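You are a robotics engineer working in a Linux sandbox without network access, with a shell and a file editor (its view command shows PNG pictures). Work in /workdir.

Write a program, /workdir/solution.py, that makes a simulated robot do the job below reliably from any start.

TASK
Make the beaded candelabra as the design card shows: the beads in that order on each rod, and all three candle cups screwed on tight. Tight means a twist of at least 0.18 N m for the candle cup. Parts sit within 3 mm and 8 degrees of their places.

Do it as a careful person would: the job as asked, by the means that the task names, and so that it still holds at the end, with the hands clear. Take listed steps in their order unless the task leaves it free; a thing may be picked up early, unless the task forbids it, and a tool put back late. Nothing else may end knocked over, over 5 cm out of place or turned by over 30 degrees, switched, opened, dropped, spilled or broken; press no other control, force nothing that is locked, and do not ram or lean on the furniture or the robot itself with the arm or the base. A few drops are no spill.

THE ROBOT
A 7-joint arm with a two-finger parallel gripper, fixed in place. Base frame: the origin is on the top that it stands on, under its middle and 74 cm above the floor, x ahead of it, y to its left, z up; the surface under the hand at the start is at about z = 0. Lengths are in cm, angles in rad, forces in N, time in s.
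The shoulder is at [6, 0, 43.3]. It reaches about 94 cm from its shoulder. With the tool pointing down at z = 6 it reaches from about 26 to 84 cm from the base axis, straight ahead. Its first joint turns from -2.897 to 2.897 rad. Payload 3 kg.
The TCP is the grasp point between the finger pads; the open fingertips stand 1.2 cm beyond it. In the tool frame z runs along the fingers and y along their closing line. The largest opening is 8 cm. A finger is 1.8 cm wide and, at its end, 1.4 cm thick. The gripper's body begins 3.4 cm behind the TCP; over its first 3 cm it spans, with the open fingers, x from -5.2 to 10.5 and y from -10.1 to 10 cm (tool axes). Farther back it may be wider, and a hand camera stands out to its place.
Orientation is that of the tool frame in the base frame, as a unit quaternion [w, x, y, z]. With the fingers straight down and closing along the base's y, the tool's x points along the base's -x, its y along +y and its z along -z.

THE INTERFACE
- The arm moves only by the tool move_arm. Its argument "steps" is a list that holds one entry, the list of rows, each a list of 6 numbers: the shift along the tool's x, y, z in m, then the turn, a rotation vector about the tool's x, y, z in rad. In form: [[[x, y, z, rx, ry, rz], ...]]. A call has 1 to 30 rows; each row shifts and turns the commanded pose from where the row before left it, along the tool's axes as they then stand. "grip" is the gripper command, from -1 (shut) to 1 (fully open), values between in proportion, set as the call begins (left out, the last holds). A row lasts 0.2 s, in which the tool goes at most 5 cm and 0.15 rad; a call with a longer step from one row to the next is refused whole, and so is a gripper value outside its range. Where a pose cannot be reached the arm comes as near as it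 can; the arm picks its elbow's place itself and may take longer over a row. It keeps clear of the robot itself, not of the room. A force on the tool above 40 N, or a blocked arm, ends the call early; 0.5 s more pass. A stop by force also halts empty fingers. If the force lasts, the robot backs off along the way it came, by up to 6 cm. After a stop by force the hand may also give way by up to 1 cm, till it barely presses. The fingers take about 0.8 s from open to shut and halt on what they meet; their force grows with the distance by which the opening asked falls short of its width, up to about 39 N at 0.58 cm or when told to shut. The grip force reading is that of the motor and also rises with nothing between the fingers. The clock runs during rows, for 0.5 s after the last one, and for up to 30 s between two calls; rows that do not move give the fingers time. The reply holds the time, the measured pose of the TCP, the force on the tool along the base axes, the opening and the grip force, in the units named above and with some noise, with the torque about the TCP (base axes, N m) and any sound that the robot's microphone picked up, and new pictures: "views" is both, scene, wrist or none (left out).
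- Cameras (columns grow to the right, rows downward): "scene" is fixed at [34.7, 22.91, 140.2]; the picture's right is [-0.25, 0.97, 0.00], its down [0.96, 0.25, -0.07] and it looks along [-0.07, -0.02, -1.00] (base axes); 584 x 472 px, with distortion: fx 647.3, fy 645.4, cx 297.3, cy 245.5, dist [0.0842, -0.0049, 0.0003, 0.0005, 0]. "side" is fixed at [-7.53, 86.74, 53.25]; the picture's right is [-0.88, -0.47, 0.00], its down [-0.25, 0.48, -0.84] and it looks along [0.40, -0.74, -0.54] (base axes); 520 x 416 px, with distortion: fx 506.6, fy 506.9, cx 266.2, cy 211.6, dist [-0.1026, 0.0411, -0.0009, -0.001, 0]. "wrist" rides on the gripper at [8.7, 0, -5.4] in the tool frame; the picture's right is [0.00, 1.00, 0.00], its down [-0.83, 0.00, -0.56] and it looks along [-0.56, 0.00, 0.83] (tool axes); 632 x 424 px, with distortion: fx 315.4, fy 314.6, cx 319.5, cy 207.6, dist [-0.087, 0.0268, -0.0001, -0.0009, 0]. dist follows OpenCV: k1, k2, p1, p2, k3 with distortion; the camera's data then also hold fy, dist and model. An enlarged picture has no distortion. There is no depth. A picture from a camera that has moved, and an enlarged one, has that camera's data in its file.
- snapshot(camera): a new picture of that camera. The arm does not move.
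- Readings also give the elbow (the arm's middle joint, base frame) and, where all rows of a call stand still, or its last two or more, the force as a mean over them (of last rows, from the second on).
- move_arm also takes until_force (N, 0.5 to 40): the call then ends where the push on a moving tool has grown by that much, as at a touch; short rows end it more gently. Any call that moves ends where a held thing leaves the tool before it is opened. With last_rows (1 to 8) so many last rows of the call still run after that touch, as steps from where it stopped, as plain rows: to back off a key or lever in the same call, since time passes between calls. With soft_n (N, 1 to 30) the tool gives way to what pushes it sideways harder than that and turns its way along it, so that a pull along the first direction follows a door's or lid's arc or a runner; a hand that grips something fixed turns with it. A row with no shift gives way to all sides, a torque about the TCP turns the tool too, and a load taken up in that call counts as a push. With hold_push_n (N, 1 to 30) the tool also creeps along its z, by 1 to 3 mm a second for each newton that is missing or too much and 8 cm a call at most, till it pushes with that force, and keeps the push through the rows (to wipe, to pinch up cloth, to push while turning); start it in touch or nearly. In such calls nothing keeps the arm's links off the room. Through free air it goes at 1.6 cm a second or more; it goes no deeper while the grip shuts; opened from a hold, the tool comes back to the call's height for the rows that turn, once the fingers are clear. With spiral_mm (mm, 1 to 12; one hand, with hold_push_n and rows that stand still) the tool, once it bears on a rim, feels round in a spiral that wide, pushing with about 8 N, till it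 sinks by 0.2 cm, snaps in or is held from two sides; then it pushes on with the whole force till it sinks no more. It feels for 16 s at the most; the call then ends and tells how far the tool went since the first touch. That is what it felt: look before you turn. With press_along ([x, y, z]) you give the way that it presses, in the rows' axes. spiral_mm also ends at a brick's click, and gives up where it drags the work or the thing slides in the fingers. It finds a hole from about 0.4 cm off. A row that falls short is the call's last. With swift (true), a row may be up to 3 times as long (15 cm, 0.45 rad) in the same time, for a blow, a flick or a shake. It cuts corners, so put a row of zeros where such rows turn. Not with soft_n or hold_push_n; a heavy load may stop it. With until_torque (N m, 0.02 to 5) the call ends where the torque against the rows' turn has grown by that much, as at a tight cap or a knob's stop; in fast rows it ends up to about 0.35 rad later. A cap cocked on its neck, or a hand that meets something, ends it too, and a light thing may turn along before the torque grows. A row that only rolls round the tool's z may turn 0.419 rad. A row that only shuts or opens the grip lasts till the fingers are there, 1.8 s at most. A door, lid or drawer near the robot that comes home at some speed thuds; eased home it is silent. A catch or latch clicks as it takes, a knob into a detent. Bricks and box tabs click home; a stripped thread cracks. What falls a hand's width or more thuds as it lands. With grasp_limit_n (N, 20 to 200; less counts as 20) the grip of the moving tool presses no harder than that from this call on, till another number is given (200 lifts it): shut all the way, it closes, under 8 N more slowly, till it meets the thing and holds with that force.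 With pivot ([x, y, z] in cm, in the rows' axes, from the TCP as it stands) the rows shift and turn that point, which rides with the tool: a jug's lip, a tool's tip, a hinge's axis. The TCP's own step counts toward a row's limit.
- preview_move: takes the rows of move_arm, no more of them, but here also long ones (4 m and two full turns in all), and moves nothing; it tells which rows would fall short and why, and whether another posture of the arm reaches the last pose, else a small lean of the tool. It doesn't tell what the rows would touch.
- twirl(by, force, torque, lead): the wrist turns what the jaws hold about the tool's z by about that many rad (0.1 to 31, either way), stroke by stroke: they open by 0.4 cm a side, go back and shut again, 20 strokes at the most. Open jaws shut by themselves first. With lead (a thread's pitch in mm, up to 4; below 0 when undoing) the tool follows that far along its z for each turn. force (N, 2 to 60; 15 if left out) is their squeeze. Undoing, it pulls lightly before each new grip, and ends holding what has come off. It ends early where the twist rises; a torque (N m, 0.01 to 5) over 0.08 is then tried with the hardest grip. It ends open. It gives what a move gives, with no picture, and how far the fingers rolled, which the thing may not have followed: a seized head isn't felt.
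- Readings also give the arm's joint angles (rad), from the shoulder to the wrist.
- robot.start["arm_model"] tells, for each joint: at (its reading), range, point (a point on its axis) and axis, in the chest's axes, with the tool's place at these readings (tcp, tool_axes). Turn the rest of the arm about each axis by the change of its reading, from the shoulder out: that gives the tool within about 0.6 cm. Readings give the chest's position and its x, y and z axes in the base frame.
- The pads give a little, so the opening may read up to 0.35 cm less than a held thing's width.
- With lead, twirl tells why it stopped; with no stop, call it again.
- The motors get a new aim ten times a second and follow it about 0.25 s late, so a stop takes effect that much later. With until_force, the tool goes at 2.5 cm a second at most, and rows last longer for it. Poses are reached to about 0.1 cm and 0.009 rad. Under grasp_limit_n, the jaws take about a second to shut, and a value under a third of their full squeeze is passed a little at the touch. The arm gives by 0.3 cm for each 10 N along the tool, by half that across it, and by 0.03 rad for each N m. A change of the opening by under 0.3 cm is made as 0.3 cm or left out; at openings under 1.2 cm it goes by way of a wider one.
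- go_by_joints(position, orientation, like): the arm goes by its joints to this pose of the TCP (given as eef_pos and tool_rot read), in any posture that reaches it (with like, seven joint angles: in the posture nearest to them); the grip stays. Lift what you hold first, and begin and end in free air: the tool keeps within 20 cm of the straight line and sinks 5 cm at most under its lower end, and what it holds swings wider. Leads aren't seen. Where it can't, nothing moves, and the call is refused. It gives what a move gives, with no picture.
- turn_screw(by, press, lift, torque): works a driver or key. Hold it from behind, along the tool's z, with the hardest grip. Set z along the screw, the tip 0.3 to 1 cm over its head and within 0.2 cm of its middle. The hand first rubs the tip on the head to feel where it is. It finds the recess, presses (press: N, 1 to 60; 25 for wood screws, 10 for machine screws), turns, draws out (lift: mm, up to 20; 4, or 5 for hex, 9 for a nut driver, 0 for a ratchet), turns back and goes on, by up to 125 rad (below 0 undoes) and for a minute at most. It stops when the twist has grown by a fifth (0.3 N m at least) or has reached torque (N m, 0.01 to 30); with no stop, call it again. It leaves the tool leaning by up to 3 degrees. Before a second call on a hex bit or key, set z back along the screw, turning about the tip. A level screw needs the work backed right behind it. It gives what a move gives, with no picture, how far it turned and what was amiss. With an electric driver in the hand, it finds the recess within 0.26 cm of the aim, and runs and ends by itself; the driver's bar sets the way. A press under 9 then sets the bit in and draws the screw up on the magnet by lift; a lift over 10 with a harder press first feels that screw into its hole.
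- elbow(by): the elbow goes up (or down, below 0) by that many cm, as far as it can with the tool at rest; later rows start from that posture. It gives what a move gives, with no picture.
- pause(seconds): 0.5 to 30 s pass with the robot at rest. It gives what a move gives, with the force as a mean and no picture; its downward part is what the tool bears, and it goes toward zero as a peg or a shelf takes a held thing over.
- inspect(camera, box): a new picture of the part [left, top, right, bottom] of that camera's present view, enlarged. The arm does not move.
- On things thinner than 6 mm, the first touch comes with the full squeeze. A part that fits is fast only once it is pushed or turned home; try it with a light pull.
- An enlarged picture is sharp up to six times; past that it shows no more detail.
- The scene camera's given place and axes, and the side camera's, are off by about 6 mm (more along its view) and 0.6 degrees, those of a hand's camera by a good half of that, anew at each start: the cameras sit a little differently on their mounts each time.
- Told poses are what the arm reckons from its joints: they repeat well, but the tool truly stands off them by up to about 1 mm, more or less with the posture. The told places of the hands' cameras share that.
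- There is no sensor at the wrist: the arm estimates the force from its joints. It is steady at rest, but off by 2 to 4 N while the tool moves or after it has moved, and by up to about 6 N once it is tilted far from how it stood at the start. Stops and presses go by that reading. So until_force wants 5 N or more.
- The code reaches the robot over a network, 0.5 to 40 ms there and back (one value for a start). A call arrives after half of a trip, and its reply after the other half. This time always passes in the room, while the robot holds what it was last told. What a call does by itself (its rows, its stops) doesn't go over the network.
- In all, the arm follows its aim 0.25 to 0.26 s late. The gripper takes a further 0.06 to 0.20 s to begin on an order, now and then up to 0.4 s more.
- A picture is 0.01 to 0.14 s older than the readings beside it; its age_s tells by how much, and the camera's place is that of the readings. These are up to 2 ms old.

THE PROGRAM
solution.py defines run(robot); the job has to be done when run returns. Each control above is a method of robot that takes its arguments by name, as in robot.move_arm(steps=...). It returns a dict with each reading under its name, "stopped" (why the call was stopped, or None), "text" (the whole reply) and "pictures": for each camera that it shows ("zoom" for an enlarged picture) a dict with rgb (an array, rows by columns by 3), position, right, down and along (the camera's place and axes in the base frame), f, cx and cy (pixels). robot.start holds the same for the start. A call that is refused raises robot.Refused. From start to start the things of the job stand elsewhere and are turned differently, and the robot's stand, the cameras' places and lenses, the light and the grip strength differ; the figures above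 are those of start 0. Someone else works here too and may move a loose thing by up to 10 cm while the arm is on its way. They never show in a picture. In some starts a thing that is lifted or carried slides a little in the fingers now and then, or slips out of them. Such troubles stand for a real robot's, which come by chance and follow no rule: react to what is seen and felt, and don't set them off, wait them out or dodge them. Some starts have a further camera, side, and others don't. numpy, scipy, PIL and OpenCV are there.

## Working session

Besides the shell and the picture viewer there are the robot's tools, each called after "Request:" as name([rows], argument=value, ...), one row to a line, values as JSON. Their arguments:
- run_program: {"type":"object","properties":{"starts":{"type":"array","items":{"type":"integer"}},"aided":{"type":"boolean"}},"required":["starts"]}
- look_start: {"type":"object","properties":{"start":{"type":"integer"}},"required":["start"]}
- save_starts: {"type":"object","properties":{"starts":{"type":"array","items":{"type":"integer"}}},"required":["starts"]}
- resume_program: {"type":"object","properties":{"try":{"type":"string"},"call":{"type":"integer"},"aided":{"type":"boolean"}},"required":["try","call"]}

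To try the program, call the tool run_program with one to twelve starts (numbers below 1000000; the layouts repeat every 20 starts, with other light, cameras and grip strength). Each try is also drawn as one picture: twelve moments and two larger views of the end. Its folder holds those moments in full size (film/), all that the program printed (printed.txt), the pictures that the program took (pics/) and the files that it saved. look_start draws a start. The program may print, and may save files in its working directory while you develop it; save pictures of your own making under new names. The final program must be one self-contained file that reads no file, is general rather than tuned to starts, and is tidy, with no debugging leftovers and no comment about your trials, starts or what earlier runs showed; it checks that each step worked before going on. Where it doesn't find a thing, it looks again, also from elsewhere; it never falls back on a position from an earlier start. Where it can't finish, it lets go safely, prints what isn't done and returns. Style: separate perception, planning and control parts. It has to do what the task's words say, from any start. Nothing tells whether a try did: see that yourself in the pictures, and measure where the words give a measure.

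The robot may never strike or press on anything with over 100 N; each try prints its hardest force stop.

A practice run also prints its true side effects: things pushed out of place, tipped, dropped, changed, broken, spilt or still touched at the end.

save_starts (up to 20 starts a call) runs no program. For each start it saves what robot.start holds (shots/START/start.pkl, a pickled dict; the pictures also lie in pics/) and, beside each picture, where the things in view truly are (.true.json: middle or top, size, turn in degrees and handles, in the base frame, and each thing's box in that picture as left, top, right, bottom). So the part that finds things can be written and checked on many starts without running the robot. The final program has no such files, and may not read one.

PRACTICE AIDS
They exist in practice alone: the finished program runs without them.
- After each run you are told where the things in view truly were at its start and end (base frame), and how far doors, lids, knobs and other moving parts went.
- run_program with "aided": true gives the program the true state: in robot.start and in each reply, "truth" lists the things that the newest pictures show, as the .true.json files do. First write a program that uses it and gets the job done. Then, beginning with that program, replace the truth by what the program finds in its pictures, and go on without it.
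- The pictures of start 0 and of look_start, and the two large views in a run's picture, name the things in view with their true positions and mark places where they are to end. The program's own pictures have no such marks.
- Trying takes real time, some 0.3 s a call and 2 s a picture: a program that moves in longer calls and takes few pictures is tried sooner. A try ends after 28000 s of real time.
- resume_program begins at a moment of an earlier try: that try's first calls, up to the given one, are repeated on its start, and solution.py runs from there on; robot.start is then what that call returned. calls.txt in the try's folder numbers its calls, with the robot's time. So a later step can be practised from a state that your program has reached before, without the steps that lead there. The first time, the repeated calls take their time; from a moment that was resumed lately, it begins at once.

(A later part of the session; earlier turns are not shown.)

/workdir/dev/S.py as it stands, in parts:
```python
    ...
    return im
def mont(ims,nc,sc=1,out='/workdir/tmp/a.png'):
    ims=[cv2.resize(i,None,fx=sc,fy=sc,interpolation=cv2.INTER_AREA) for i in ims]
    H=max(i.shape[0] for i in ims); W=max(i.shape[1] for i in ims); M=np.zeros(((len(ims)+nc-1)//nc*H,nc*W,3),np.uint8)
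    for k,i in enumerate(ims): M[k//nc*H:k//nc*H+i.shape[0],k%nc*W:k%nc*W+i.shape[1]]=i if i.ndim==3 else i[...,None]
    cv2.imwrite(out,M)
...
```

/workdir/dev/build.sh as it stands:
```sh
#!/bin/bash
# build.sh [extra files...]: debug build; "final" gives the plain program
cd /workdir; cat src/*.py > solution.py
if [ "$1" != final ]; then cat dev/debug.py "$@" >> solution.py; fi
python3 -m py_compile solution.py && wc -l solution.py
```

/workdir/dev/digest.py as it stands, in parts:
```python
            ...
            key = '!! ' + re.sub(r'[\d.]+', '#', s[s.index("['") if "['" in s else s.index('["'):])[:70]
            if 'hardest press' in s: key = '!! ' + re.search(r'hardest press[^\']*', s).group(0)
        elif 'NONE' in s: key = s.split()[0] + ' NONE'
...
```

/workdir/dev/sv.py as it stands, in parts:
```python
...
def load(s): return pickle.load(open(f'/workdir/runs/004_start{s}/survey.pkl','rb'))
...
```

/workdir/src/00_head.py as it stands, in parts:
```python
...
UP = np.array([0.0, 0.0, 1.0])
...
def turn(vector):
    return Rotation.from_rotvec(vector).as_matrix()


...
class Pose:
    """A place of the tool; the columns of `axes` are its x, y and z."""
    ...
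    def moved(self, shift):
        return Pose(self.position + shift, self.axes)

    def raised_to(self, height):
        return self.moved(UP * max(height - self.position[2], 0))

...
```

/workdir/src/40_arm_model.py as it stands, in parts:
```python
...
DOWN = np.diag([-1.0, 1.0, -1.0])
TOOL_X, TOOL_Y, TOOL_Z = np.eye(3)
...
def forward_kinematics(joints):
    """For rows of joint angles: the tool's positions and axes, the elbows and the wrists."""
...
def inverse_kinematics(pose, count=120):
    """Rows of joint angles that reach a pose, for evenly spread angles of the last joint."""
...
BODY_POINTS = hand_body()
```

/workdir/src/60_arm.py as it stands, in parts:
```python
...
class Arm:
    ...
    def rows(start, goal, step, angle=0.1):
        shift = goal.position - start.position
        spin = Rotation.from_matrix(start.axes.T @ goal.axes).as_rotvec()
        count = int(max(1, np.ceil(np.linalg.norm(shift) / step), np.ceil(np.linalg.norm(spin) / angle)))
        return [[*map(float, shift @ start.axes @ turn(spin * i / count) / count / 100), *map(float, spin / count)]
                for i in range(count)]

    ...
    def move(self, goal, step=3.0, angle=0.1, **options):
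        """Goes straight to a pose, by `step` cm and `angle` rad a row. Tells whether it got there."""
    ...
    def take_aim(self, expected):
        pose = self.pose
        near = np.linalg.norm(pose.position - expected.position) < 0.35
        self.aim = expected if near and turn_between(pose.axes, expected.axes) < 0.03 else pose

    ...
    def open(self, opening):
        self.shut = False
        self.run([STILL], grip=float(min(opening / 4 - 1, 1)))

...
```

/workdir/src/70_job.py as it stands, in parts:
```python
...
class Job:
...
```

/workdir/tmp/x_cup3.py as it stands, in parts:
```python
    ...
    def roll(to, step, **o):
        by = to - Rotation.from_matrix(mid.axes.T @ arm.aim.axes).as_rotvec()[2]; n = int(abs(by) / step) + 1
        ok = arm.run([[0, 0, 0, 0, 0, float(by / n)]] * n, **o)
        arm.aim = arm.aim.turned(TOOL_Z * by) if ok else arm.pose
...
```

View /workdir/runs/023_start22/film.png

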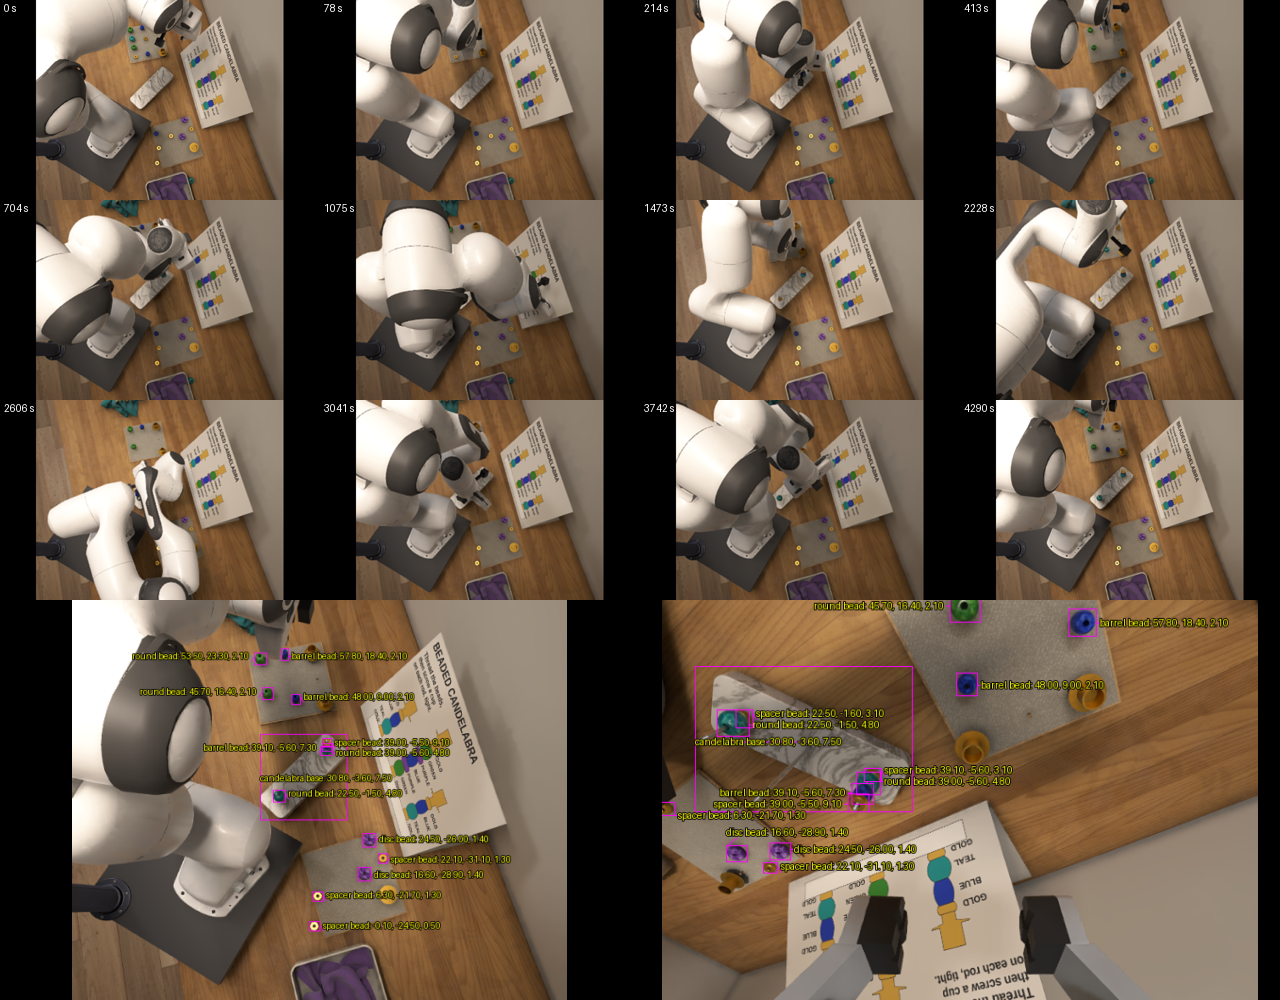

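```bash
cd /workdir && cat > dev/lg.sh <<'EOF'
#!/bin/bash
# lg.sh run_start from to [width]
awk -v a=$2 -v b=$3 '{n=substr($1,2)+0} /^\[/ && n>=a && n<=b' /workdir/runs/$1/printed.txt | grep -v 'hardest press' | sed -e 's/  */ /g; s/\[ /[/g; s/ \]/]/g; s/ [0-9.]*s$//; s/ (1 is at the shoulder)//' | cut -c1-${4:-170}
EOF
chmod +x dev/lg.sh; echo 26; dev/lg.sh 023_start26 76 91; dev/lg.sh 023_start26 255 296;  dev/lg.sh 023_start26 715 724; echo 24; dev/lg.sh 023_start24 76 146
```

```text
26
[76 56s] base [37.25 11.29] 90.1 sc 0.91 mount [0.11 -0.07 0.24 -0. -0. 0.01] purple(35,-10)0.98 purple(35,-20)0.97 gold(41,-10)0.97 gold(26,-16)0.96 green(26,38)0.96 cup
[76 56s] ==== fetch gold
[77 68s] plan_grasp [26.5 -8. 2.1] yaw -45 pitch 0 roll 0 cost 2.4 q [-1.4 0.2 1.2 2.8 2.6 -0.3 -2.]
[86 76s] d002 fit gold n1 c [26.77 -7.95 0.93] d [0.27 0.05 -0.32] ax [-0.07 -0.02 1.] sc 2.00/0.00
[86 76s] plan_grasp [26.69 -7.88 2.09] yaw -45 pitch 0 roll 0 cost 2.1 q [-1.4 0.2 1.2 2.8 2.6 -0.3 -2.]
[90 84s] d003 fit gold n2 c [26.7 -7.96 1.01] d [0.01 -0.08 -0.23] ax [-0.04 0. 1.] sc 2.17/0.00
[90 84s] plan_grasp NONE
[90 84s] plan_grasp NONE
[90 84s] Setback: there is no way to grip the gold part
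[91 84s] !! move_arm [26.66, -7.87, 26.69] [-1.3, -0.8, 0.2] 3.17 ['out of reach, approached as far as the arm can: row 8 (row 8: joint 5, 6 at its end; short by 2.4 cm a
[255 266s] creep True left [0.06 -0.02 -2.59] of -2.60 F [0.5, 0.0, -0.3] tilt 0.003
[260 271s] d018 fit teal n1 c [37.58 3.07 4.52] d [0.04 0.07 -0.23] ax [-0.02 0.02 1.] sc 1.52/0.00
[260 271s] ==== fetch blue
[261 273s] plan_grasp [27.22 0.26 1.65] yaw 165 pitch 5 roll 0 cost 1.9 q [-1.6 -0.2 1.3 2.9 -2.2 -0.3 -0.9]
[264 276s] REFUSED go_by_joints it found no way there; nothing moved
[264 276s] plan_grasp [27.27 0.27 1.65] yaw 40 pitch 5 roll 0 cost 1.9 q [-0.7 0.2 1. 2.8 2.6 -0.4 -3.1]
[273 285s] d019 fit blue n1 c [27.3 0.26 1.31] d [0.05 0.01 0.01] ax [-0. -0. 1.] sc 1.92/1.12
[273 285s] plan_grasp [27.32 0.28 1.65] yaw 40 pitch 5 roll 0 cost 1.7 q [-0.7 0.2 1. 2.8 2.6 -0.4 -3.1]
[277 292s] d020 fit blue n2 c [27.32 0.28 1.04] d [0.03 0.02 -0.26] ax [0. 0. 1.] sc 1.93/0.95
[277 292s] plan_grasp [27.25 0.22 1.59] yaw 40 pitch 5 roll 0 cost 1.9 q [-0.8 0.2 1. 2.8 2.6 -0.4 -3.1]
[280 298s] creep True left [-0.04 0. -0.05] of 0.00 F [-0.1, 0.0, -0.7] tilt 0.004
[286 304s] d021 fit blue n1 c [27.23 0.23 18.73] d [0.04 0.01 -0.13] ax [0. -0. 1.] sc 1.99/0.89
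[286 304s] hold [-0.02 -0.03 0.37] [0.09 -0. -1.] was [-0.03 0. 0.3] [0.09 -0. -1.] gap 2.28
[286 304s] plan_threading [37.52 3.03 9.47] yaw 60 pitch 5 roll -0 cost 0.6 q [0.2 -0.1 -0.1 2.9 -0.3 0.3 -0.7]
[295 316s] d022 rod [37.44 2.95 10.4] sc 0.13 free 
[295 316s] Setback: the first outer rod is not where it was
[295 316s] plan_set_down [39.98 -6.97 2.47] yaw 60 pitch 5 roll 0 cost 1.1 q [-0.3 0. 0. 2.9 -0.3 0.3 -1.]
[715 773s] d053 fit gold n1 c [37.13 19.78 2.99] d [0.02 -0.01 -0.06] ax [0.04 0.02 1.] sc 1.84/0.00
[715 773s] ==== fetch teal
[716 774s] plan_grasp [30.31 -26.9 2.02] yaw -100 pitch -25 roll 0 cost 6.6 q [0.2 0.4 -0.6 2.5 2.3 -0.3 -0.9]
[724 786s] Setback: the place to look at is out of view
24
[77 57s] base [35.46 12.95] 87.2 sc 0.92 mount [-0.05 -0.16 0.98 0. 0. -0.] purple(34,-3)0.98 gold(28,-21)0.98 gold(42,-5)0.98 gold(37,-11)0.97 blue(27,-14)0.97 cup(43,-1
[77 57s] ==== fetch gold
[78 70s] plan_grasp [35.5 29.25 1.3] yaw -100 pitch 0 roll 0 cost 2.4 q [-0.3 0.3 1. 2.6 -0.6 0.4 -3.3]
[86 78s] d002 fit gold n1 c [35.72 29.21 0.54] d [0.22 -0.04 0.09] ax [-0. 0.03 1.] sc 2.17/0.00
[86 78s] plan_grasp [35.71 29.18 1.3] yaw -100 pitch 0 roll 0 cost 2.3 q [-0.3 0.3 1. 2.6 -0.6 0.4 -3.3]
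[90 85s] d003 fit gold n2 c [35.72 29.18 0.42] d [0.01 -0. -0.04] ax [0. 0.03 1.] sc 2.17/0.00
[90 85s] plan_grasp [35.72 29.19 1.29] yaw -100 pitch 0 roll 0 cost 2.4 q [-0.3 0.3 1. 2.6 -0.6 0.4 -3.3]
[93 90s] creep False left [-0.02 -0.02 0.54] of 0.00 F [1.3, -0.3, 1.3] tilt 0.003
[96 92s] plan_grasp [35.72 29.19 1.29] yaw -80 pitch 0 roll 0 cost 2.7 q [1.8 0.3 -1. 2.6 0.6 0.4 1.7]
[100 99s] d004 fit gold n1 c [35.74 29.21 0.5] d [0.02 0.02 0.06] ax [-0. 0.03 1.] sc 2.31/0.00
[100 99s] plan_grasp [35.75 29.19 1.3] yaw -80 pitch 0 roll 0 cost 2.6 q [-0.6 0.6 1.3 2.6 -1.1 0.7 -3.4]
[104 106s] d005 fit gold n2 c [35.74 29.19 0.41] d [-0.01 -0.01 -0.04] ax [-0. 0.04 1.] sc 2.26/0.00
[104 106s] plan_grasp [35.73 29.2 1.29] yaw -80 pitch 0 roll 0 cost 2.7 q [1.8 0.3 -1. 2.6 0.6 0.4 1.7]
[107 111s] creep False left [-0. 0.08 0.55] of 0.00 F [0.3, -1.4, 1.9] tilt 0.003
[110 114s] plan_grasp [35.54 28.69 1.29] yaw 70 pitch 0 roll 0 cost 5.3 q [0.7 0.1 0.1 2.7 -0. 0.3 -0.4]
[119 126s] d006 fit gold n1 c [35.67 29.25 0.62] d [-0.06 0.04 0.18] ax [-0.01 -0.05 1.] sc 2.38/0.00
[119 126s] plan_grasp [35.53 28.86 1.35] yaw 70 pitch 5 roll 0 cost 5.3 q [0.8 0.1 -0. 2.6 -0.1 0.4 -0.4]
[123 134s] d007 fit gold n2 c [35.7 29.29 0.42] d [0.01 -0.02 -0.04] ax [-0. -0.05 1.] sc 2.34/0.00
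[123 134s] plan_grasp [35.53 28.83 1.34] yaw 70 pitch 5 roll 0 cost 5.1 q [0.8 0.1 -0. 2.6 -0.1 0.4 -0.4]
[126 139s] creep False left [0.01 0.03 0.56] of 0.00 F [0.6, 1.2, 1.8] tilt 0.005
[129 141s] plan_grasp [35.77 28.98 1.29] yaw -75 pitch 0 roll 0 cost 8.9 q [1.7 0.2 -0.8 2.7 0.5 0.4 1.7]
[137 149s] d008 fit gold n1 c [35.74 29.22 0.47] d [0.04 -0.05 0.03] ax [-0.01 0.04 1.] sc 2.38/0.00
[137 149s] plan_grasp [35.74 29.21 1.3] yaw -80 pitch 0 roll 0 cost 8.6 q [1.8 0.3 -1. 2.6 0.6 0.4 1.7]
[141 157s] d009 fit gold n2 c [35.73 29.21 0.41] d [-0.01 -0.01 -0.05] ax [0. 0.03 1.] sc 2.26/0.00
[141 157s] plan_grasp [35.73 29.23 1.29] yaw -80 pitch 0 roll 0 cost 8.4 q [1.8 0.3 -1. 2.6 0.6 0.4 1.7]
[144 162s] creep False left [0.09 -0.07 0.55] of 0.00 F [1.0, -0.1, 2.2] tilt 0.006
[146 163s] Setback: the fingers do not get hold of the gold part
```

```bash
cd /workdir && cat > dev/showfit.py <<'EOF'
import sys, pickle, glob, cv2, numpy as np
out=[]
for a in sys.argv[1:]:
    run,n=a.split(':'); f=glob.glob(f'/workdir/runs/{run}/d{int(n):03d}_*.pkl')[0]; d=pickle.load(open(f,'rb'))
    v=d['views'][-1]; im=cv2.imdecode(v['png'],1)[...,::-1].copy()
    p=d['centre'] if 'centre' in d else d['tip']
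    q=(p-v['origin'])@v['axes'] if v['axes'].shape==(3,3) else None
    q2=v['axes']@(p-v['origin'])
    for qq,c in ((q2,(0,0,255)),):
        px=qq[:2]/qq[2]*v['focal']+v['centre']; cv2.drawMarker(im,tuple(int(x) for x in px),c,0,14,1)
    im=cv2.resize(im,(400,268),interpolation=cv2.INTER_AREA); cv2.putText(im,a[-12:],(3,14),0,.5,(255,255,255),1); out.append(im)
while len(out)%3: out.append(out[0]*0)
cv2.imwrite('/workdir/tmp/a.png',np.vstack([np.hstack(out[i:i+3]) for i in range(0,len(out),3)]))
EOF
dev/lg.sh 023_start20 800 840 150 | tail -8; dev/lg.sh 023_start20 1095 1135 200; echo 21;  dev/lg.sh 023_start21 380 392 150; dev/lg.sh 023_start21 925 1047 150 | grep -v ' d[0-9]* fit'; echo 28; dev/lg.sh 023_start28 490 508; dev/lg.sh 023_start28 690 712
```

```text
[822 997s] plan_threading [28.77 13.23 13.87] yaw -150 pitch 6 roll -0 cost 1.9 q [-1.1 -0.2 1.4 2.8 -2.4 -0.4 -0.9]
[827 1004s] !! preview_move None None None ['would fall short: row 2 (row 2: joint 3 at its end; short by 1.9 cm and 0.0 rad; another posture of the a
[827 1004s] plan_threading [28.96 13.31 13.87] yaw 30 pitch 6 roll -0 cost 1.8 q [-1.6 1.1 1.7 3. -1.3 1.2 0.8]
[829 1005s] REFUSED go_by_joints it found no way there; nothing moved
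[829 1005s] plan_threading [28.87 13.17 13.87] yaw -82 pitch 6 roll -0 cost 2.0 q [1.4 0.1 -1.1 2.7 -2.6 -0.5 -1.9]
[837 1014s] d104 rod [28.93 13.26 15.1] sc 0.15 free 
[837 1014s] Setback: the middle rod is not where it was
[837 1014s] plan_set_down [29.96 34.98 2.25] yaw -135 pitch 2 roll 0 cost 1.0 q [1. 0.2 0. 2.7 -0. 0.3 -2.9]
[1097 1322s] d126 fit gold n2 c [22.12 -21.81 0.73] d [-0.01 -0.01 -0.09] ax [-0.38 -0.01 0.92] sc 2.34/0.00
[1097 1322s] plan_grasp [22.03 -21.76 1.66] yaw 11 pitch 15 roll -4 cost 8.2 q [1.2 1. -1.4 3. 1.3 0.8 -1.7]
[1100 1328s] creep False left [0.01 -0.06 0.83] of 0.00 F [-2.0, -1.2, 1.2] tilt 0.007
[1103 1330s] plan_grasp [22.11 -21.81 1.61] yaw -179 pitch 0 roll 0 cost 11.1 q [-0.2 0.3 -0.9 2.6 -2.6 -0.4 -1.6]
[1113 1343s] d127 fit gold n1 c [22.14 -21.82 0.89] d [0.03 -0.02 0.13] ax [-0.34 0.01 0.94] sc 2.25/1.54
[1113 1343s] plan_grasp [21.81 -21.81 1.84] yaw -162 pitch -15 roll 7 cost 7.8 q [-0.3 0.3 -0.2 2.6 2.6 -0.4 -0.3]
[1125 1365s] d128 fit gold n2 c [22.15 -21.86 0.86] d [0.01 -0.04 -0.03] ax [-0.35 0. 0.94] sc 2.13/1.12
[1125 1365s] plan_grasp [21.82 -21.85 1.82] yaw -162 pitch -15 roll 7 cost 6.2 q [-0.3 0.3 -0.3 2.6 2.6 -0.4 -0.3]
[1128 1372s] creep True left [0.02 -0.03 0.1] of 0.00 F [-1.5, -1.9, 2.3] tilt 0.007
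[1130 1374s] !! move_arm [21.8, -21.81, 1.84] [-1.5, -1.5, 0.6] 2.12 ['stopped in row 2: the force on the tool passed its limit at 40 N (the readings are from after the stop); the commanded pose is no
[1134 1379s] d129 fit gold n1 c [21.58 -22.09 17.85] d [-0.5 -0.2 -0.35] ax [-0.26 0.07 0.96] sc 0.96/0.81
[1134 1379s] Setback: the gold part cannot be made out between the fingers
[1134 1379s] plan_set_down [26.15 39.04 2.52] yaw 15 pitch -22 roll 0 cost 3.2 q [2.3 0.4 -1. 2.7 -0. -0. 1.1]
21
[383 441s] creep True left [0.05 -0.06 -1.66] of -1.65 F [0.4, -1.1, 0.0] tilt 0.003
[388 446s] d044 fit gold n1 c [36.88 6.01 9.23] d [0.07 -0.11 0.18] ax [0.02 -0.02 1.] sc 2.19/0.00
[388 446s] ==== fetch gold
[389 447s] plan_grasp NONE
[389 447s] plan_look [23. -9. 20.1] yaw 180 pitch 0 roll 0 cost 1.6 q [-2.1 -0.3 1.4 2.9 -2.3 -0.4 -1.5]
[391 449s] REFUSED go_by_joints it found no way there; nothing moved
[391 449s] plan_grasp NONE
[391 449s] plan_look [23. -9. 20.1] yaw 20 pitch 0 roll 0 cost 1.9 q [-2. 0.3 1.8 2.9 2.4 -0.4 -3.]
[928 1066s] plan_grasp [26.44 50.44 2.39] yaw 90 pitch -10 roll 0 cost 0.6 q [1. 0.4 0.1 2.3 0.1 0.3 -0.5]
[932 1073s] plan_grasp [26.42 50.44 2.41] yaw 90 pitch -10 roll 0 cost 0.6 q [1. 0.4 0.1 2.3 0.1 0.3 -0.5]
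[935 1078s] creep True left [0.01 0.07 0.08] of 0.00 F [0.0, 0.4, 1.4] tilt 0.003
[941 1084s] hold [0.12 -0.02 0.38] [-0.17 0. -0.99] was [0.08 0. 0.42] [-0.18 0. -0.98] gap 2.85
[941 1084s] plan_threading [36.78 14.59 14.15] yaw 0 pitch -10 roll 0 cost 0.9 q [0.8 -0.2 -0.5 3. -0.7 0.2 1.]
[948 1090s] d120 rod [36.95 14.55 15.1] sc 0.49 free 
[951 1092s] d121 rod [36.91 14.63 15.1] sc 0.51 free [36.77 14.6 15.25]
[953 1093s] hold [0.11 0.06 0.37] [-0.16 0. -0.99] was [0.12 -0.02 0.38] [-0.17 0. -0.99] gap 2.85
[957 1100s] creep True left [-0.06 0.01 -2.55] of -2.60 F [-0.6, -1.4, -0.6] tilt 0.004
[962 1104s] ==== fetch gold
[963 1106s] plan_grasp [32. 46. 2.1] yaw 135 pitch 0 roll 0 cost 0.6 q [1. 0.4 0. 2.3 -0. 0.5 -1.3]
[971 1113s] plan_grasp [31.79 45.97 2.11] yaw 135 pitch 0 roll 0 cost 0.4 q [1. 0.4 0. 2.3 -0. 0.5 -1.3]
[975 1120s] plan_grasp [31.8 45.96 2.12] yaw 135 pitch 0 roll 0 cost 0.4 q [1. 0.4 0. 2.3 -0. 0.5 -1.3]
[978 1125s] creep True left [-0.01 0.01 -0.01] of 0.00 F [0.7, -0.1, 0.1] tilt 0.003
[984 1131s] hold [0.07 -0.03 0.79] [0.01 0.01 -1.] was [0.02 0. 0.84] [-0. 0. -1.] gap 2.19
[984 1131s] plan_threading [36.95 14.62 14.69] yaw -0 pitch 1 roll 1 cost 0.3 q [0.4 -0.2 0. 2.9 0.1 0.4 0.4]
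[992 1138s] d127 rod [36.86 14.59 15.1] sc 0.39 free 
[995 1140s] d128 rod [36.89 14.64 15.1] sc 0.48 free [36.78 14.62 15.24]
[997 1141s] hold [0.05 0.07 0.75] [0.02 0.01 -1.] was [0.07 -0.03 0.79] [0.01 0.01 -1.] gap 2.19
[1001 1146s] creep False left [-0.04 0.02 -0.12] of -1.65 F [-0.1, -0.6, 0.1] tilt 0.002
[1002 1148s] plan_threading [36.93 14.57 14.65] yaw 22 pitch 1 roll 0 cost 0.1 q [0.4 -0.2 0.1 2.9 0. 0.4 0.]
[1006 1150s] d130 rod [36.87 14.65 15.1] sc 0.38 free 
[1009 1152s] d131 rod [36.89 14.7 15.1] sc 0.43 free [36.82 14.65 15.2]
[1011 1153s] hold [0.03 0.03 0.73] [-0. 0.01 -1.] was [0.05 0.07 0.75] [0.02 0.01 -1.] gap 2.19
[1015 1159s] creep False left [-0.03 -0.02 -0.1] of -1.65 F [-0.6, 0.4, 0.1] tilt 0.001
[1016 1161s] plan_threading [36.91 14.67 14.63] yaw 45 pitch -0 roll 0 cost 0.1 q [0.4 -0.2 0.1 2.9 0. 0.4 -0.4]
[1020 1163s] d133 rod [36.84 14.67 15.1] sc 0.44 free 
[1023 1165s] d134 rod [36.82 14.7 15.1] sc 0.46 free [36.78 14.64 15.19]
[1025 1166s] hold [0.04 0. 0.74] [-0.08 0. -1.] was [0.03 0.03 0.73] [-0. 0.01 -1.] gap 2.19
[1029 1171s] creep False left [0.01 0.03 -0.07] of -1.65 F [-0.7, 1.2, -0.8] tilt 0.001
[1030 1173s] plan_threading [36.82 14.66 14.64] yaw 90 pitch -5 roll 0 cost 0.5 q [0.3 -0.2 0.2 2.9 0.3 0.4 -1.4]
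[1037 1178s] d136 rod [36.78 14.72 15.1] sc 0.45 free 
[1040 1180s] d137 rod [36.72 14.74 15.1] sc 0.46 free [36.75 14.59 15.25]
[1042 1181s] hold [0.06 -0. 0.75] [-0.16 0. -0.99] was [0.04 0. 0.74] [-0.08 0. -1.] gap 2.19
[1046 1187s] creep False left [-0.03 -0.07 -0.48] of -1.65 F [1.5, -0.3, 0.3] tilt 0.004
[1047 1189s] Setback: the gold part does not go on the middle rod
[1047 1189s] plan_set_down [25.94 36.98 2.21] yaw 15 pitch -9 roll 0 cost 1.4 q [1.3 0.1 -0.3 2.7 -0.4 0.2 1.2]
28
[490 550s] d052 fit blue n2 c [38.06 17.08 1.17] d [-0.04 -0.01 -0.01] ax [0.05 1. 0.03] sc 1.01/0.99
[490 550s] plan_grasp [38.01 17.07 1.78] yaw 177 pitch 5 roll -2 cost 12.6 q [0.6 0. -0.1 2.9 -0.1 0.1 -2.5]
[493 555s] creep True left [0.01 0.02 -0.11] of 0.00 F [-0.9, -1.8, 0.5] tilt 0.003
[499 563s] d053 fit blue n1 c [37.63 17.1 18.08] d [-0.53 0.06 -0.48] ax [-0.27 -0.88 -0.4] sc 1.25/1.22
[499 563s] hold [-0.42 -0.05 0.92] [0.25 -0.9 -0.36] was [-0. 0. 0.49] [-0. 1. -0.] gap 2.59
[499 563s] plan_set_down [53.38 -14.59 2.72] yaw -30 pitch -22 roll 0 cost 11.8 q [0.1 0.3 -0.4 2.6 0. -0.2 0.3]
[507 577s] !! move_arm [53.47, -14.63, 3.89] [-1.0, -1.5, 0.1] 2.59 ['the forearm leant on something, up to 5 N']
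[508 580s] creep False left [0.44 -0.11 1.13] of 0.00 F [-1.4, -1.4, 0.1] tilt 0.018
[692 810s] creep True left [0.04 0.05 -0.02] of 0.00 F [0.8, -1.8, 1.5] tilt 0.004
[698 817s] d080 fit green n1 c [19.38 17.62 18.37] d [-0.38 0. -0.22] ax [0.44 0.25 0.86] sc 1.38/1.35
[698 817s] hold [-0.35 0.02 0.92] [0.12 -0.25 -0.96] was [-0.05 0. 0.6] [-0.34 0. -0.94] gap 2.9
[698 817s] plan_threading [40.72 2.08 14.68] yaw 1 pitch 7 roll -14 cost 0.6 q [0.4 -0.1 -0.3 2.8 -0.4 0.7 0.5]
[707 826s] d081 rod [40.94 1.81 15.1] sc 0.53 free 
[710 828s] d082 rod [40.97 1.83 15.1] sc 0.41 free [40.92 1.84 15.17]
[712 829s] d083 fit green n1 c [42.07 1.47 19.77] d [0.18 -0.03 -0.13] ax [0.89 0.09 0.45] sc 0.98/0.95
[712 829s] Setback: the green part cannot be made out between the fingers
[712 829s] plan_set_down [54.17 -15.27 2.98] yaw 166 pitch 7 roll -14 cost 1.9 q [-1.2 0.4 0.8 2.4 -0.1 0.3 -3.3]
```

```bash
cd /workdir && sed -n 1,82p src/20_views.py | head -50; python3 dev/showfit.py 023_start24:3 023_start26:22 023_start20:104 023_start21:126 023_start21:129 023_start21:128 023_start28:52 023_start28:53 023_start28:80 023_start28:83 023_start20:128 023_start20:129
```

```text
# ======================================================================================
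# Perception
# ======================================================================================

class View:
    """A picture with the pose and lens of its camera."""

    def __init__(self, picture, mount=np.zeros(6)):
        u, _, v = np.linalg.svd(np.column_stack([picture[k] for k in ("right", "down", "along")]))
        self.origin = np.asarray(picture["position"], float) + u @ v @ mount[:3]
        self.axes = u @ v @ turn(mount[3:])
        self.focal = np.array([picture["f"], picture.get("fy", picture["f"])], float)
        self.centre = np.array([picture["cx"], picture["cy"]], float)
        self.dist = np.asarray(picture.get("dist", np.zeros(5)), float)
        self.rgb = np.ascontiguousarray(picture["rgb"])

    def depth(self, points):
        return (points - self.origin) @ self.axes[:, 2]

    def project(self, points):
        local = (points - self.origin) @ self.axes
        flat = local[..., :2] / np.maximum(local[..., 2:], 0.5)
        if self.dist.any():
            r2 = np.sum(flat * flat, -1, keepdims=True)
            x, y = flat[..., :1], flat[..., 1:]
            k1, k2, p1, p2 = self.dist[:4]
            flat = flat * (1 + k1 * r2 + k2 * r2 * r2) + np.concatenate(
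                [2 * p1 * x * y + p2 * (r2 + 2 * x * x), p1 * (r2 + 2 * y * y) + 2 * p2 * x * y], -1)
        return flat * self.focal + self.centre

    def local_rays(self, pixels):
        flat = (np.asarray(pixels, float).reshape(-1, 1, 2) - self.centre) / self.focal
        flat = cv2.undistortPointsIter(flat, np.eye(3), self.dist, None, None, (3, 20, 1e-7))[:, 0]
        return np.column_stack([flat, np.ones(len(flat))])

    def rays(self, pixels):
        return unit(self.local_rays(pixels) @ self.axes.T)


def sample(image, pixels, smooth=True):
    """The image's values at the pixels, zero outside."""
    flat = np.asarray(pixels, np.float32).reshape(-1, 2)
    rows = np.zeros((-(-len(flat) // 1024) * 1024, 2), np.float32)
    rows[:len(flat)] = flat
    values = cv2.remap(image, rows.reshape(-1, 1024, 2), None,
                       cv2.INTER_LINEAR if smooth else cv2.INTER_NEAREST)
    return values.reshape(len(rows), -1)[:len(flat)].reshape(pixels.shape[:-1] + image.shape[2:])
```

View /workdir/tmp/a.png

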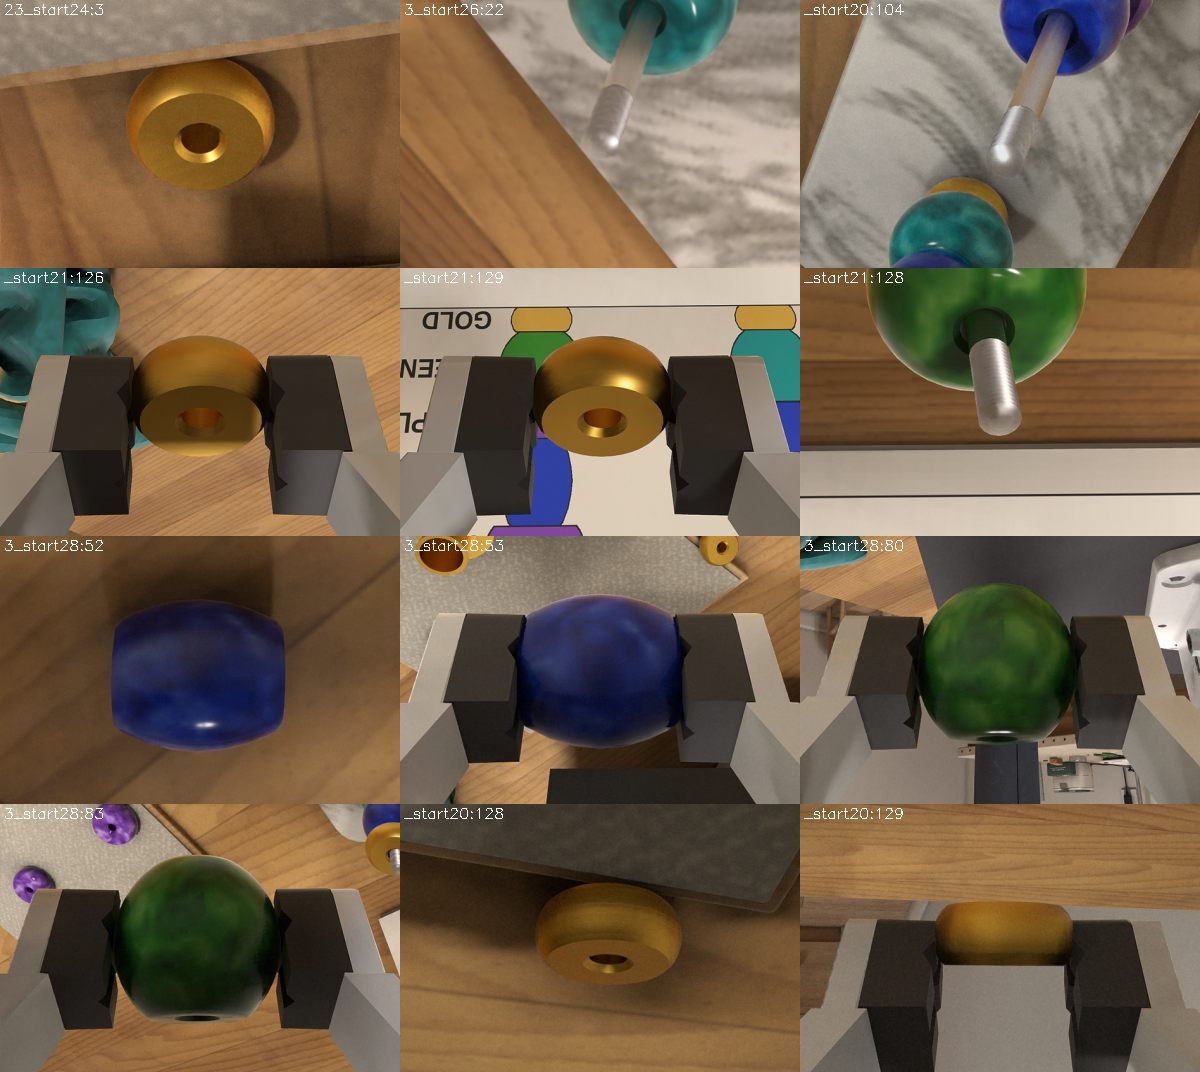

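```bash
cd /workdir && cat > tmp/x_hop.py <<'EOF'

def _work(j):
    arm = j.arm; R = arm.robot.r; rng = np.random.default_rng(int(abs(R.start['eef_pos'][0]) * 100)); log = []; prev = []
    arm.move(arm.aim.raised_to(32))
    def low(q):
        p, a, _, w = forward_kinematics(q); pts = p[:, None] + BODY_POINTS @ np.swapaxes(a, 1, 2)
        return min(pts[..., 2].min(), p[:, 2].min() - 1), np.hypot(p[:, 0] - 6, p[:, 1]).max(), np.hypot(w[:, 0] - 6, w[:, 1]).max()
    while len(log) < 260 and arm.reading['clock'] < 330:
        az, r = rng.uniform(-1.2, 1.2), rng.uniform(14, 27)
        pose = Pose(np.array([6 + r * np.cos(az), r * np.sin(az), rng.uniform(19, 25)]), turn(UP * rng.uniform(0, 6.28)) @ turn(TOOL_Y * rng.choice([0, 0, rng.uniform(-.6, .6)])) @ DOWN)
        Q = inverse_kinematics(pose)
        Q = Q[(np.abs(Q[:, 1]) < .7)] if len(Q) else Q
        if not len(Q): continue
        c = np.abs(Q - arm.joints).sum(1) * rng.choice([0, 1]) + rng.uniform(0, 3, len(Q)); q = Q[np.argmin(c)]
        z, far, wfar = low(np.linspace(arm.joints, q, 20))
        if z < 16.5 or far > 40 or wfar > 40: continue
        path = np.linspace(arm.joints, q, int(np.abs(q - arm.joints).max() / 0.8) + 2)[1:]; ok = True
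        for p, like in zip(map(Pose, *forward_kinematics(path)[:2]), path):
            was = arm.joints
            try:
                arm.reading = R.go_by_joints(position=p.position.tolist(), like=like.tolist(), orientation=np.roll(Rotation.from_matrix(p.axes).as_quat(), 1).tolist())
                log.append((was, like, arm.joints, arm.reading['stopped'])); arm.take_aim(p)
            except R.Refused as e:
                log.append((was, like, None, str(e))); ok = False; break
        if ok:
            t = R.preview_move(steps=[arm.rows(arm.aim, arm.aim.moved(-14 * UP), 1.0)])
            prev.append((arm.joints, t if isinstance(t, str) else t['text']))
    pickle.dump((log, prev), open('hops.pkl', 'wb'))
Job.work = _work
EOF
dev/build.sh tmp/x_hop.py
```

```text
1842 solution.py
```

Request:
run_program(starts=[8,18])

```text
start 8: the program ran to its end; ended at 335 s after 258 calls; force stops 0; side effects: none; picture: runs/024_start8/film.png
truly, at the start (base frame, cm): candelabra base middle [40.8, 1.8, 7.5], turned -142.0 degrees; spacer bead middle [44.1, 18.5, 0.5], turned 47.0 degrees; round bead middle [21.5, 23.1, 2.1], turned -40.0 degrees; barrel bead middle [35.9, 28.6, 1.2], turned 135.0 degrees; spacer bead middle [25.6, 11.5, 0.9], turned -5.0 degrees; spacer bead middle [54.1, -18.8, 1.3], turned 48.0 degrees; round bead middle [80.6, -13.5, 1.3], turned 18.0 degrees; barrel bead middle [59.5, -20.8, 2.1], turned -27.0 degrees; spacer bead middle [66.7, -9.1, 1.3], turned 15.0 degrees; spacer bead middle [62.0, -24.5, 1.3], turned 136.0 degrees; round bead middle [17.2, 28.4, 2.1], turned -71.0 degrees; disc bead middle [55.4, -8.9, 1.4], turned -144.0 degrees; barrel bead middle [26.7, 19.0, 2.1], turned 91.0 degrees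; disc bead middle [62.8, -16.2, 1.4], turned -64.0 degrees; round bead middle [19.9, 17.6, 2.1], turned -25.0 degrees; spacer bead middle [58.8, -13.1, 1.3], turned -178.0 degrees
truly, at the end (base frame, cm): candelabra base middle [40.8, 1.8, 7.5], turned -142.0 degrees; spacer bead middle [44.1, 18.5, 0.5], turned 47.0 degrees; round bead middle [21.5, 23.1, 2.1], turned -40.0 degrees; barrel bead middle [35.9, 28.6, 1.2], turned 135.0 degrees; spacer bead middle [25.6, 11.5, 0.9], turned -5.0 degrees; spacer bead middle [54.1, -18.8, 1.3], turned 48.0 degrees; round bead middle [80.6, -13.5, 1.3], turned 18.0 degrees; barrel bead middle [59.5, -20.8, 2.1], turned -27.0 degrees; spacer bead middle [66.7, -9.1, 1.3], turned 15.0 degrees; spacer bead middle [62.0, -24.5, 1.3], turned 136.0 degrees; round bead middle [17.2, 28.4, 2.1], turned -71.0 degrees; disc bead middle [55.4, -8.9, 1.4], turned -144.0 degrees; barrel bead middle [26.7, 19.0, 2.1], turned 91.0 degrees; disc bead middle [62.8, -16.2, 1.4], turned -64.0 degrees; round bead middle [19.9, 17.6, 2.1], turned -25.0 degrees; spacer bead middle [58.8, -13.1, 1.3], turned -178.0 degrees
Not done: the first outer rod lacks the beads gold, teal, blue, gold; the cup of the first outer rod is not on; the middle rod lacks the beads gold, green, purple, blue, purple, green, gold; the cup of the middle rod is not on; the second outer rod lacks the beads gold, teal, blue, gold; the cup of the second outer rod is not on
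                                                                                                                                                                                                                                                                                                                                                                                                                                                                                                                                                                                                                                                                                                                                                                                                                                                                                                                                                                                                                                                                                                                                                                                                                                                                                                                                                                                                                                                                                                                                                                                                                                                                                                                                                                                                                                                                                                                                                                                                                                                                                END

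start 18: the simulator could not run this start; take another
```

```bash
cd /workdir && cat src/30_fit.py
```

```text
class Evidence:
    """The edges in one enlarged picture and, for a part, where its colour is."""

    def __init__(self, view, near, colour=None):
        self.view = view
        self.scale = view.focal[0] / view.depth(near)
        log = cv2.GaussianBlur(np.log(view.rgb.astype(np.float32) + 6), (0, 0), 1.3)
        dx, dy = (cv2.Sobel(log, -1, *order) / 8 for order in ((1, 0), (0, 1)))
        a, b = np.sum(dx * dx - dy * dy, -1), np.sum(2 * dx * dy, -1)
        energy = np.hypot(a, b) + 1e-12
        strength, way = np.sqrt(energy), np.arctan2(b, a) / 2
        grid = np.dstack(np.meshgrid(np.arange(a.shape[1]), np.arange(a.shape[0])))
        step = np.dstack([np.cos(way), np.sin(way)])
        crest = (strength >= sample(strength, grid + step)) & (strength > sample(strength, grid - step))
        weight = crest * energy / (energy + (3 * np.median(strength) + 0.003) ** 2)
        self.edges = np.dstack([weight * a / energy, weight * b / energy]).astype(np.float32)
        self.colour = np.zeros(a.shape, np.float32) if colour is None else colour.astype(np.float32)
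        self.levels = {}

    def level(self, blur):
        """Edge directions and colour, smoothed over `blur` cm."""
        if blur not in self.levels:
            sigma = max(blur * self.scale, 1.0)
            edges = cv2.GaussianBlur(self.edges, (0, 0), sigma) * sigma * 2.4
            edges /= np.maximum(np.linalg.norm(edges, axis=-1, keepdims=True), 1)
            self.levels[blur] = edges, cv2.GaussianBlur(self.colour, (0, 0), sigma)
        return self.levels[blur]

    def lines(self, points, tangents):
        """Short lines in space as pixels with normals."""
        pixels = self.view.project(points)
        along = unit(self.view.project(points + 0.01 * tangents) - pixels)
        return pixels.astype(np.float32), np.stack([along[..., 1], -along[..., 0]], -1).astype(np.float32)

    def part_contours(self, shape, centres, axes, count=64):
        """Pixels, normals and weights of a part's outline and rings, and the outline's length."""
        eye = self.view.origin - centres
        reach = np.linalg.norm(eye, axis=-1, keepdims=True)
        sight, axis = (eye / reach)[:, None], axes[:, None]
        phase = (np.arange(count) + 0.5) * 2 * np.pi / count
        cos, sin = np.cos(phase)[:, None], np.sin(phase)[:, None]
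        first = unit(np.cross(self.view.axes[:, 1], sight))
        outward = cos * first + sin * np.cross(sight, first)
        normal = unit(outward + sight * shape.radius / reach[:, None])
        lean = np.sum(normal * axis, -1, keepdims=True)
        profile = np.array(shape.outline)
        table = np.linspace(-1, 1, 201)
        touch = profile[np.argmax(np.sqrt(1 - table ** 2)[:, None] * profile[:, 0]
                                  + table[:, None] * profile[:, 1], 1)]
        touch = touch[np.rint(lean[..., 0] * 100 + 100).astype(int)]
        points = [centres[:, None] + touch[..., :1] * unit(normal - lean * axis) + touch[..., 1:] * axis]
        tangents = [np.cross(sight, outward)]
        weights = [np.full(lean.shape[:2], 1.0 / count)]
        first, second = across(axis)
        radial = cos[::2] * first + sin[::2] * second
        for radius, height, facing, weight in shape.rings:
            middle = centres[:, None] + height * axis
            seen = facing * np.sum(unit(self.view.origin - middle) * axis, -1)
            points.append(middle + radius * radial)
            tangents.append(np.cross(axis, radial))
            weights.append(np.repeat(ramp(seen, 0.1, 0.3) * weight * 2 / count, radial.shape[1], 1))
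        pixels, normals = self.lines(np.concatenate(points, 1), np.concatenate(tangents, 1))
        normals[:, :count] *= np.sign(np.sum(
            normals[:, :count] * (pixels[:, :count] - pixels[:, :count].mean(1, keepdims=True)), -1))[..., None]
        return pixels, normals, np.concatenate(weights, 1), count

    def rod_contours(self, tips, bare):
        """The same for the end of a rod: its dome, its sides and both edges of its thread."""
        sight = unit(self.view.origin - tips[0])
        side = unit(np.cross(UP, sight))
        toward, arc = np.cross(side, UP), np.linspace(0.15, np.pi - 0.15, 16)[:, None]
        drops = np.linspace(DOME_RADIUS, min(bare, 2.4), 14)[:, None]
        pieces = [(s * ROD_RADIUS * side - drops * UP, UP + 0 * drops, 0.3) for s in (1, -1)]
        for bulge, radius, drop, weight in ((np.cross(sight, side), DOME_RADIUS, DOME_RADIUS, 0.4),
                                            (toward, DOME_RADIUS, DOME_RADIUS, 0.2),
                                            (toward, ROD_RADIUS, THREAD_END, 0.25 * (bare > 1.6))):
            pieces.append((radius * (np.cos(arc) * side + np.sin(arc) * bulge) - drop * UP,
                           np.cos(arc) * bulge - np.sin(arc) * side, weight))
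        points, tangents = (np.concatenate([piece[i] for piece in pieces]) for i in (0, 1))
        weights = np.concatenate([np.full(len(p), weight / len(p)) for p, _, weight in pieces])
        return *self.lines(tips[:, None] + points, tangents), weights / weights.sum(), 0

    def match(self, pixels, normals, weights, outline, blur):
        """How well contours lie on edges, and how well the outline encloses the colour."""
        edges, colour = self.level(blur)
        nx, ny = normals[..., 0], normals[..., 1]
        found = sample(edges, pixels)
        score = np.sum(weights * (found[..., 0] * (nx * nx - ny * ny) + found[..., 1] * 2 * nx * ny - 0.15), -1)
        if outline:
            rim, step = pixels[..., :outline, :], normals[..., :outline, :] * np.float32((0.05 + blur) * self.scale)
            score += 0.6 * np.mean(sample(colour, rim - step) - sample(colour, rim + step), -1)
        return score

    def search(self, contours, guess, span, blur):
        """For each set of contours its best match over sideways shifts, and the shifted place."""
        steps = np.arange(-span, span + 0.01, 1.25 * blur)
        shifts = np.dstack(np.meshgrid(steps, steps)).reshape(-1, 2)
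        scores = np.array([self.match(contours[0] + np.float32(s * self.scale), *contours[1:], blur) for s in shifts])
        return scores.max(0), guess + shifts[scores.argmax(0)] @ self.view.axes[:, :2].T


def climb(score, start, spread, stages):
    """Improves a guess by ever closer random trials. Returns it with its score."""
    rng = np.random.default_rng(0)
    for blur, rounds in stages:
        for size in np.geomspace(1.0, 0.3, rounds) * blur:
            trials = start + rng.normal(0, size, (90, len(spread))) @ spread
            trials[0] = start
            scores = score(trials, blur)
            start = trials[np.argsort(-scores)[:6]].mean(0)
    return start, scores.max()


def refine_part(shape, evidence, pose, stages):
    """Improves a part's middle and axis, given as six numbers, on one picture."""
    def score(trials, blur):
        return evidence.match(*evidence.part_contours(shape, trials[:, :3], unit(trials[:, 3:])), blur)

    sight, spread = unit(evidence.view.origin - pose[:3]), np.eye(6)
    spread[:3, :3] = 0.6 * np.eye(3) + 1.3 * np.outer(sight, sight)
    return climb(score, np.append(pose[:3], unit(pose[3:])), spread, stages)


def triangulate(sightings, height=None, depth_error=0.015):
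    """The point that suits pairs of camera place and seen point, and a known height."""
    normal, target = np.zeros((3, 3)), np.zeros(3)
    if height is not None:
        normal, target = np.outer(UP, UP) / 0.06 ** 2, UP * height / 0.06 ** 2
    for origin, point in sightings:
        along = np.outer(unit(point - origin), unit(point - origin))
        weight = ((np.eye(3) - along) / 0.002 ** 2 + along / depth_error ** 2) / np.sum((point - origin) ** 2)
        normal, target = normal + weight, target + weight @ point
    return np.linalg.solve(normal, target)


def axis_gap(kind, a, b):
    """The angle between two axes; a bead is the same either way up."""
    angle = angle_between(a, b)
    return angle if kind == "cup" else np.minimum(angle, np.pi - angle)


@dataclass
class Fit:
    """A part as the pictures show it."""
    sightings: list
    axis: np.ndarray
    score: float
    rival: float        # the score of the best other axis

    @property
    def centre(self):
        return triangulate(self.sightings)

    def centre_near(self, expected):
        """The middle, with its distance from the camera taken from an expected place if the picture agrees."""
        origin, point = self.sightings[-1]
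        sight = unit(point - origin)
        further = (expected - point) @ sight
        agrees = abs(further) < 0.4 and np.linalg.norm(expected - point - further * sight) < 0.2
        return point + 0.75 * further * sight * agrees


def fit_part(kind, evidence, guess, axes, span):
    """Finds a part near a guess, with its axis near one of those given."""
    shape, found = SHAPES[kind], []
    scores, places = zip(*(e.search(e.part_contours(shape, np.tile(guess, (len(axes), 1)), axes, 32), guess, span, 0.08)
                           for e in evidence))
    scores = np.mean(scores, 0)
    while len(found) < 4 and scores.max() > -1:
        best = np.argmax(scores)
        poses, matches = zip(*(refine_part(shape, e, np.append(p[best], axes[best]), ((0.08, 4), (0.035, 4)))
                               for e, p in zip(evidence, places)))
        axis = unit(np.sum(poses, 0)[3:])
        found.append((np.mean(matches) - max(angle_between(p[3:], axis) for p in poses), axis, poses))
        scores[axis_gap(kind, axes, axes[best]) < 0.35] = -1
    score, axis, poses = max(found, key=lambda f: f[0])
    rival = max([f[0] for f in found if axis_gap(kind, f[1], axis) > 0.3], default=0.0)
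    poses = [refine_part(shape, e, p, ((0.035, 3), (0.015, 6)))[0] for e, p in zip(evidence, poses)]
    axis = unit(sum(unit(p[3:]) * e.scale for e, p in zip(evidence, poses)))
    return Fit([(e.view.origin, p[:3]) for e, p in zip(evidence, poses)], axis, score, rival)


def fit_rod(evidence, rod, span):
    """A sighting of a rod's tip near where it is thought to be, with its score."""
    def score(tips, blur):
        return evidence.match(*evidence.rod_contours(tips, rod.bare), blur)

    _, places = evidence.search(evidence.rod_contours(rod.tip[None], rod.bare), rod.tip, span, 0.035)
    tip, match = climb(score, places[0], evidence.view.axes[:, :2].T, ((0.035, 2), (0.015, 4)))
    return (evidence.view.origin, tip), match
```

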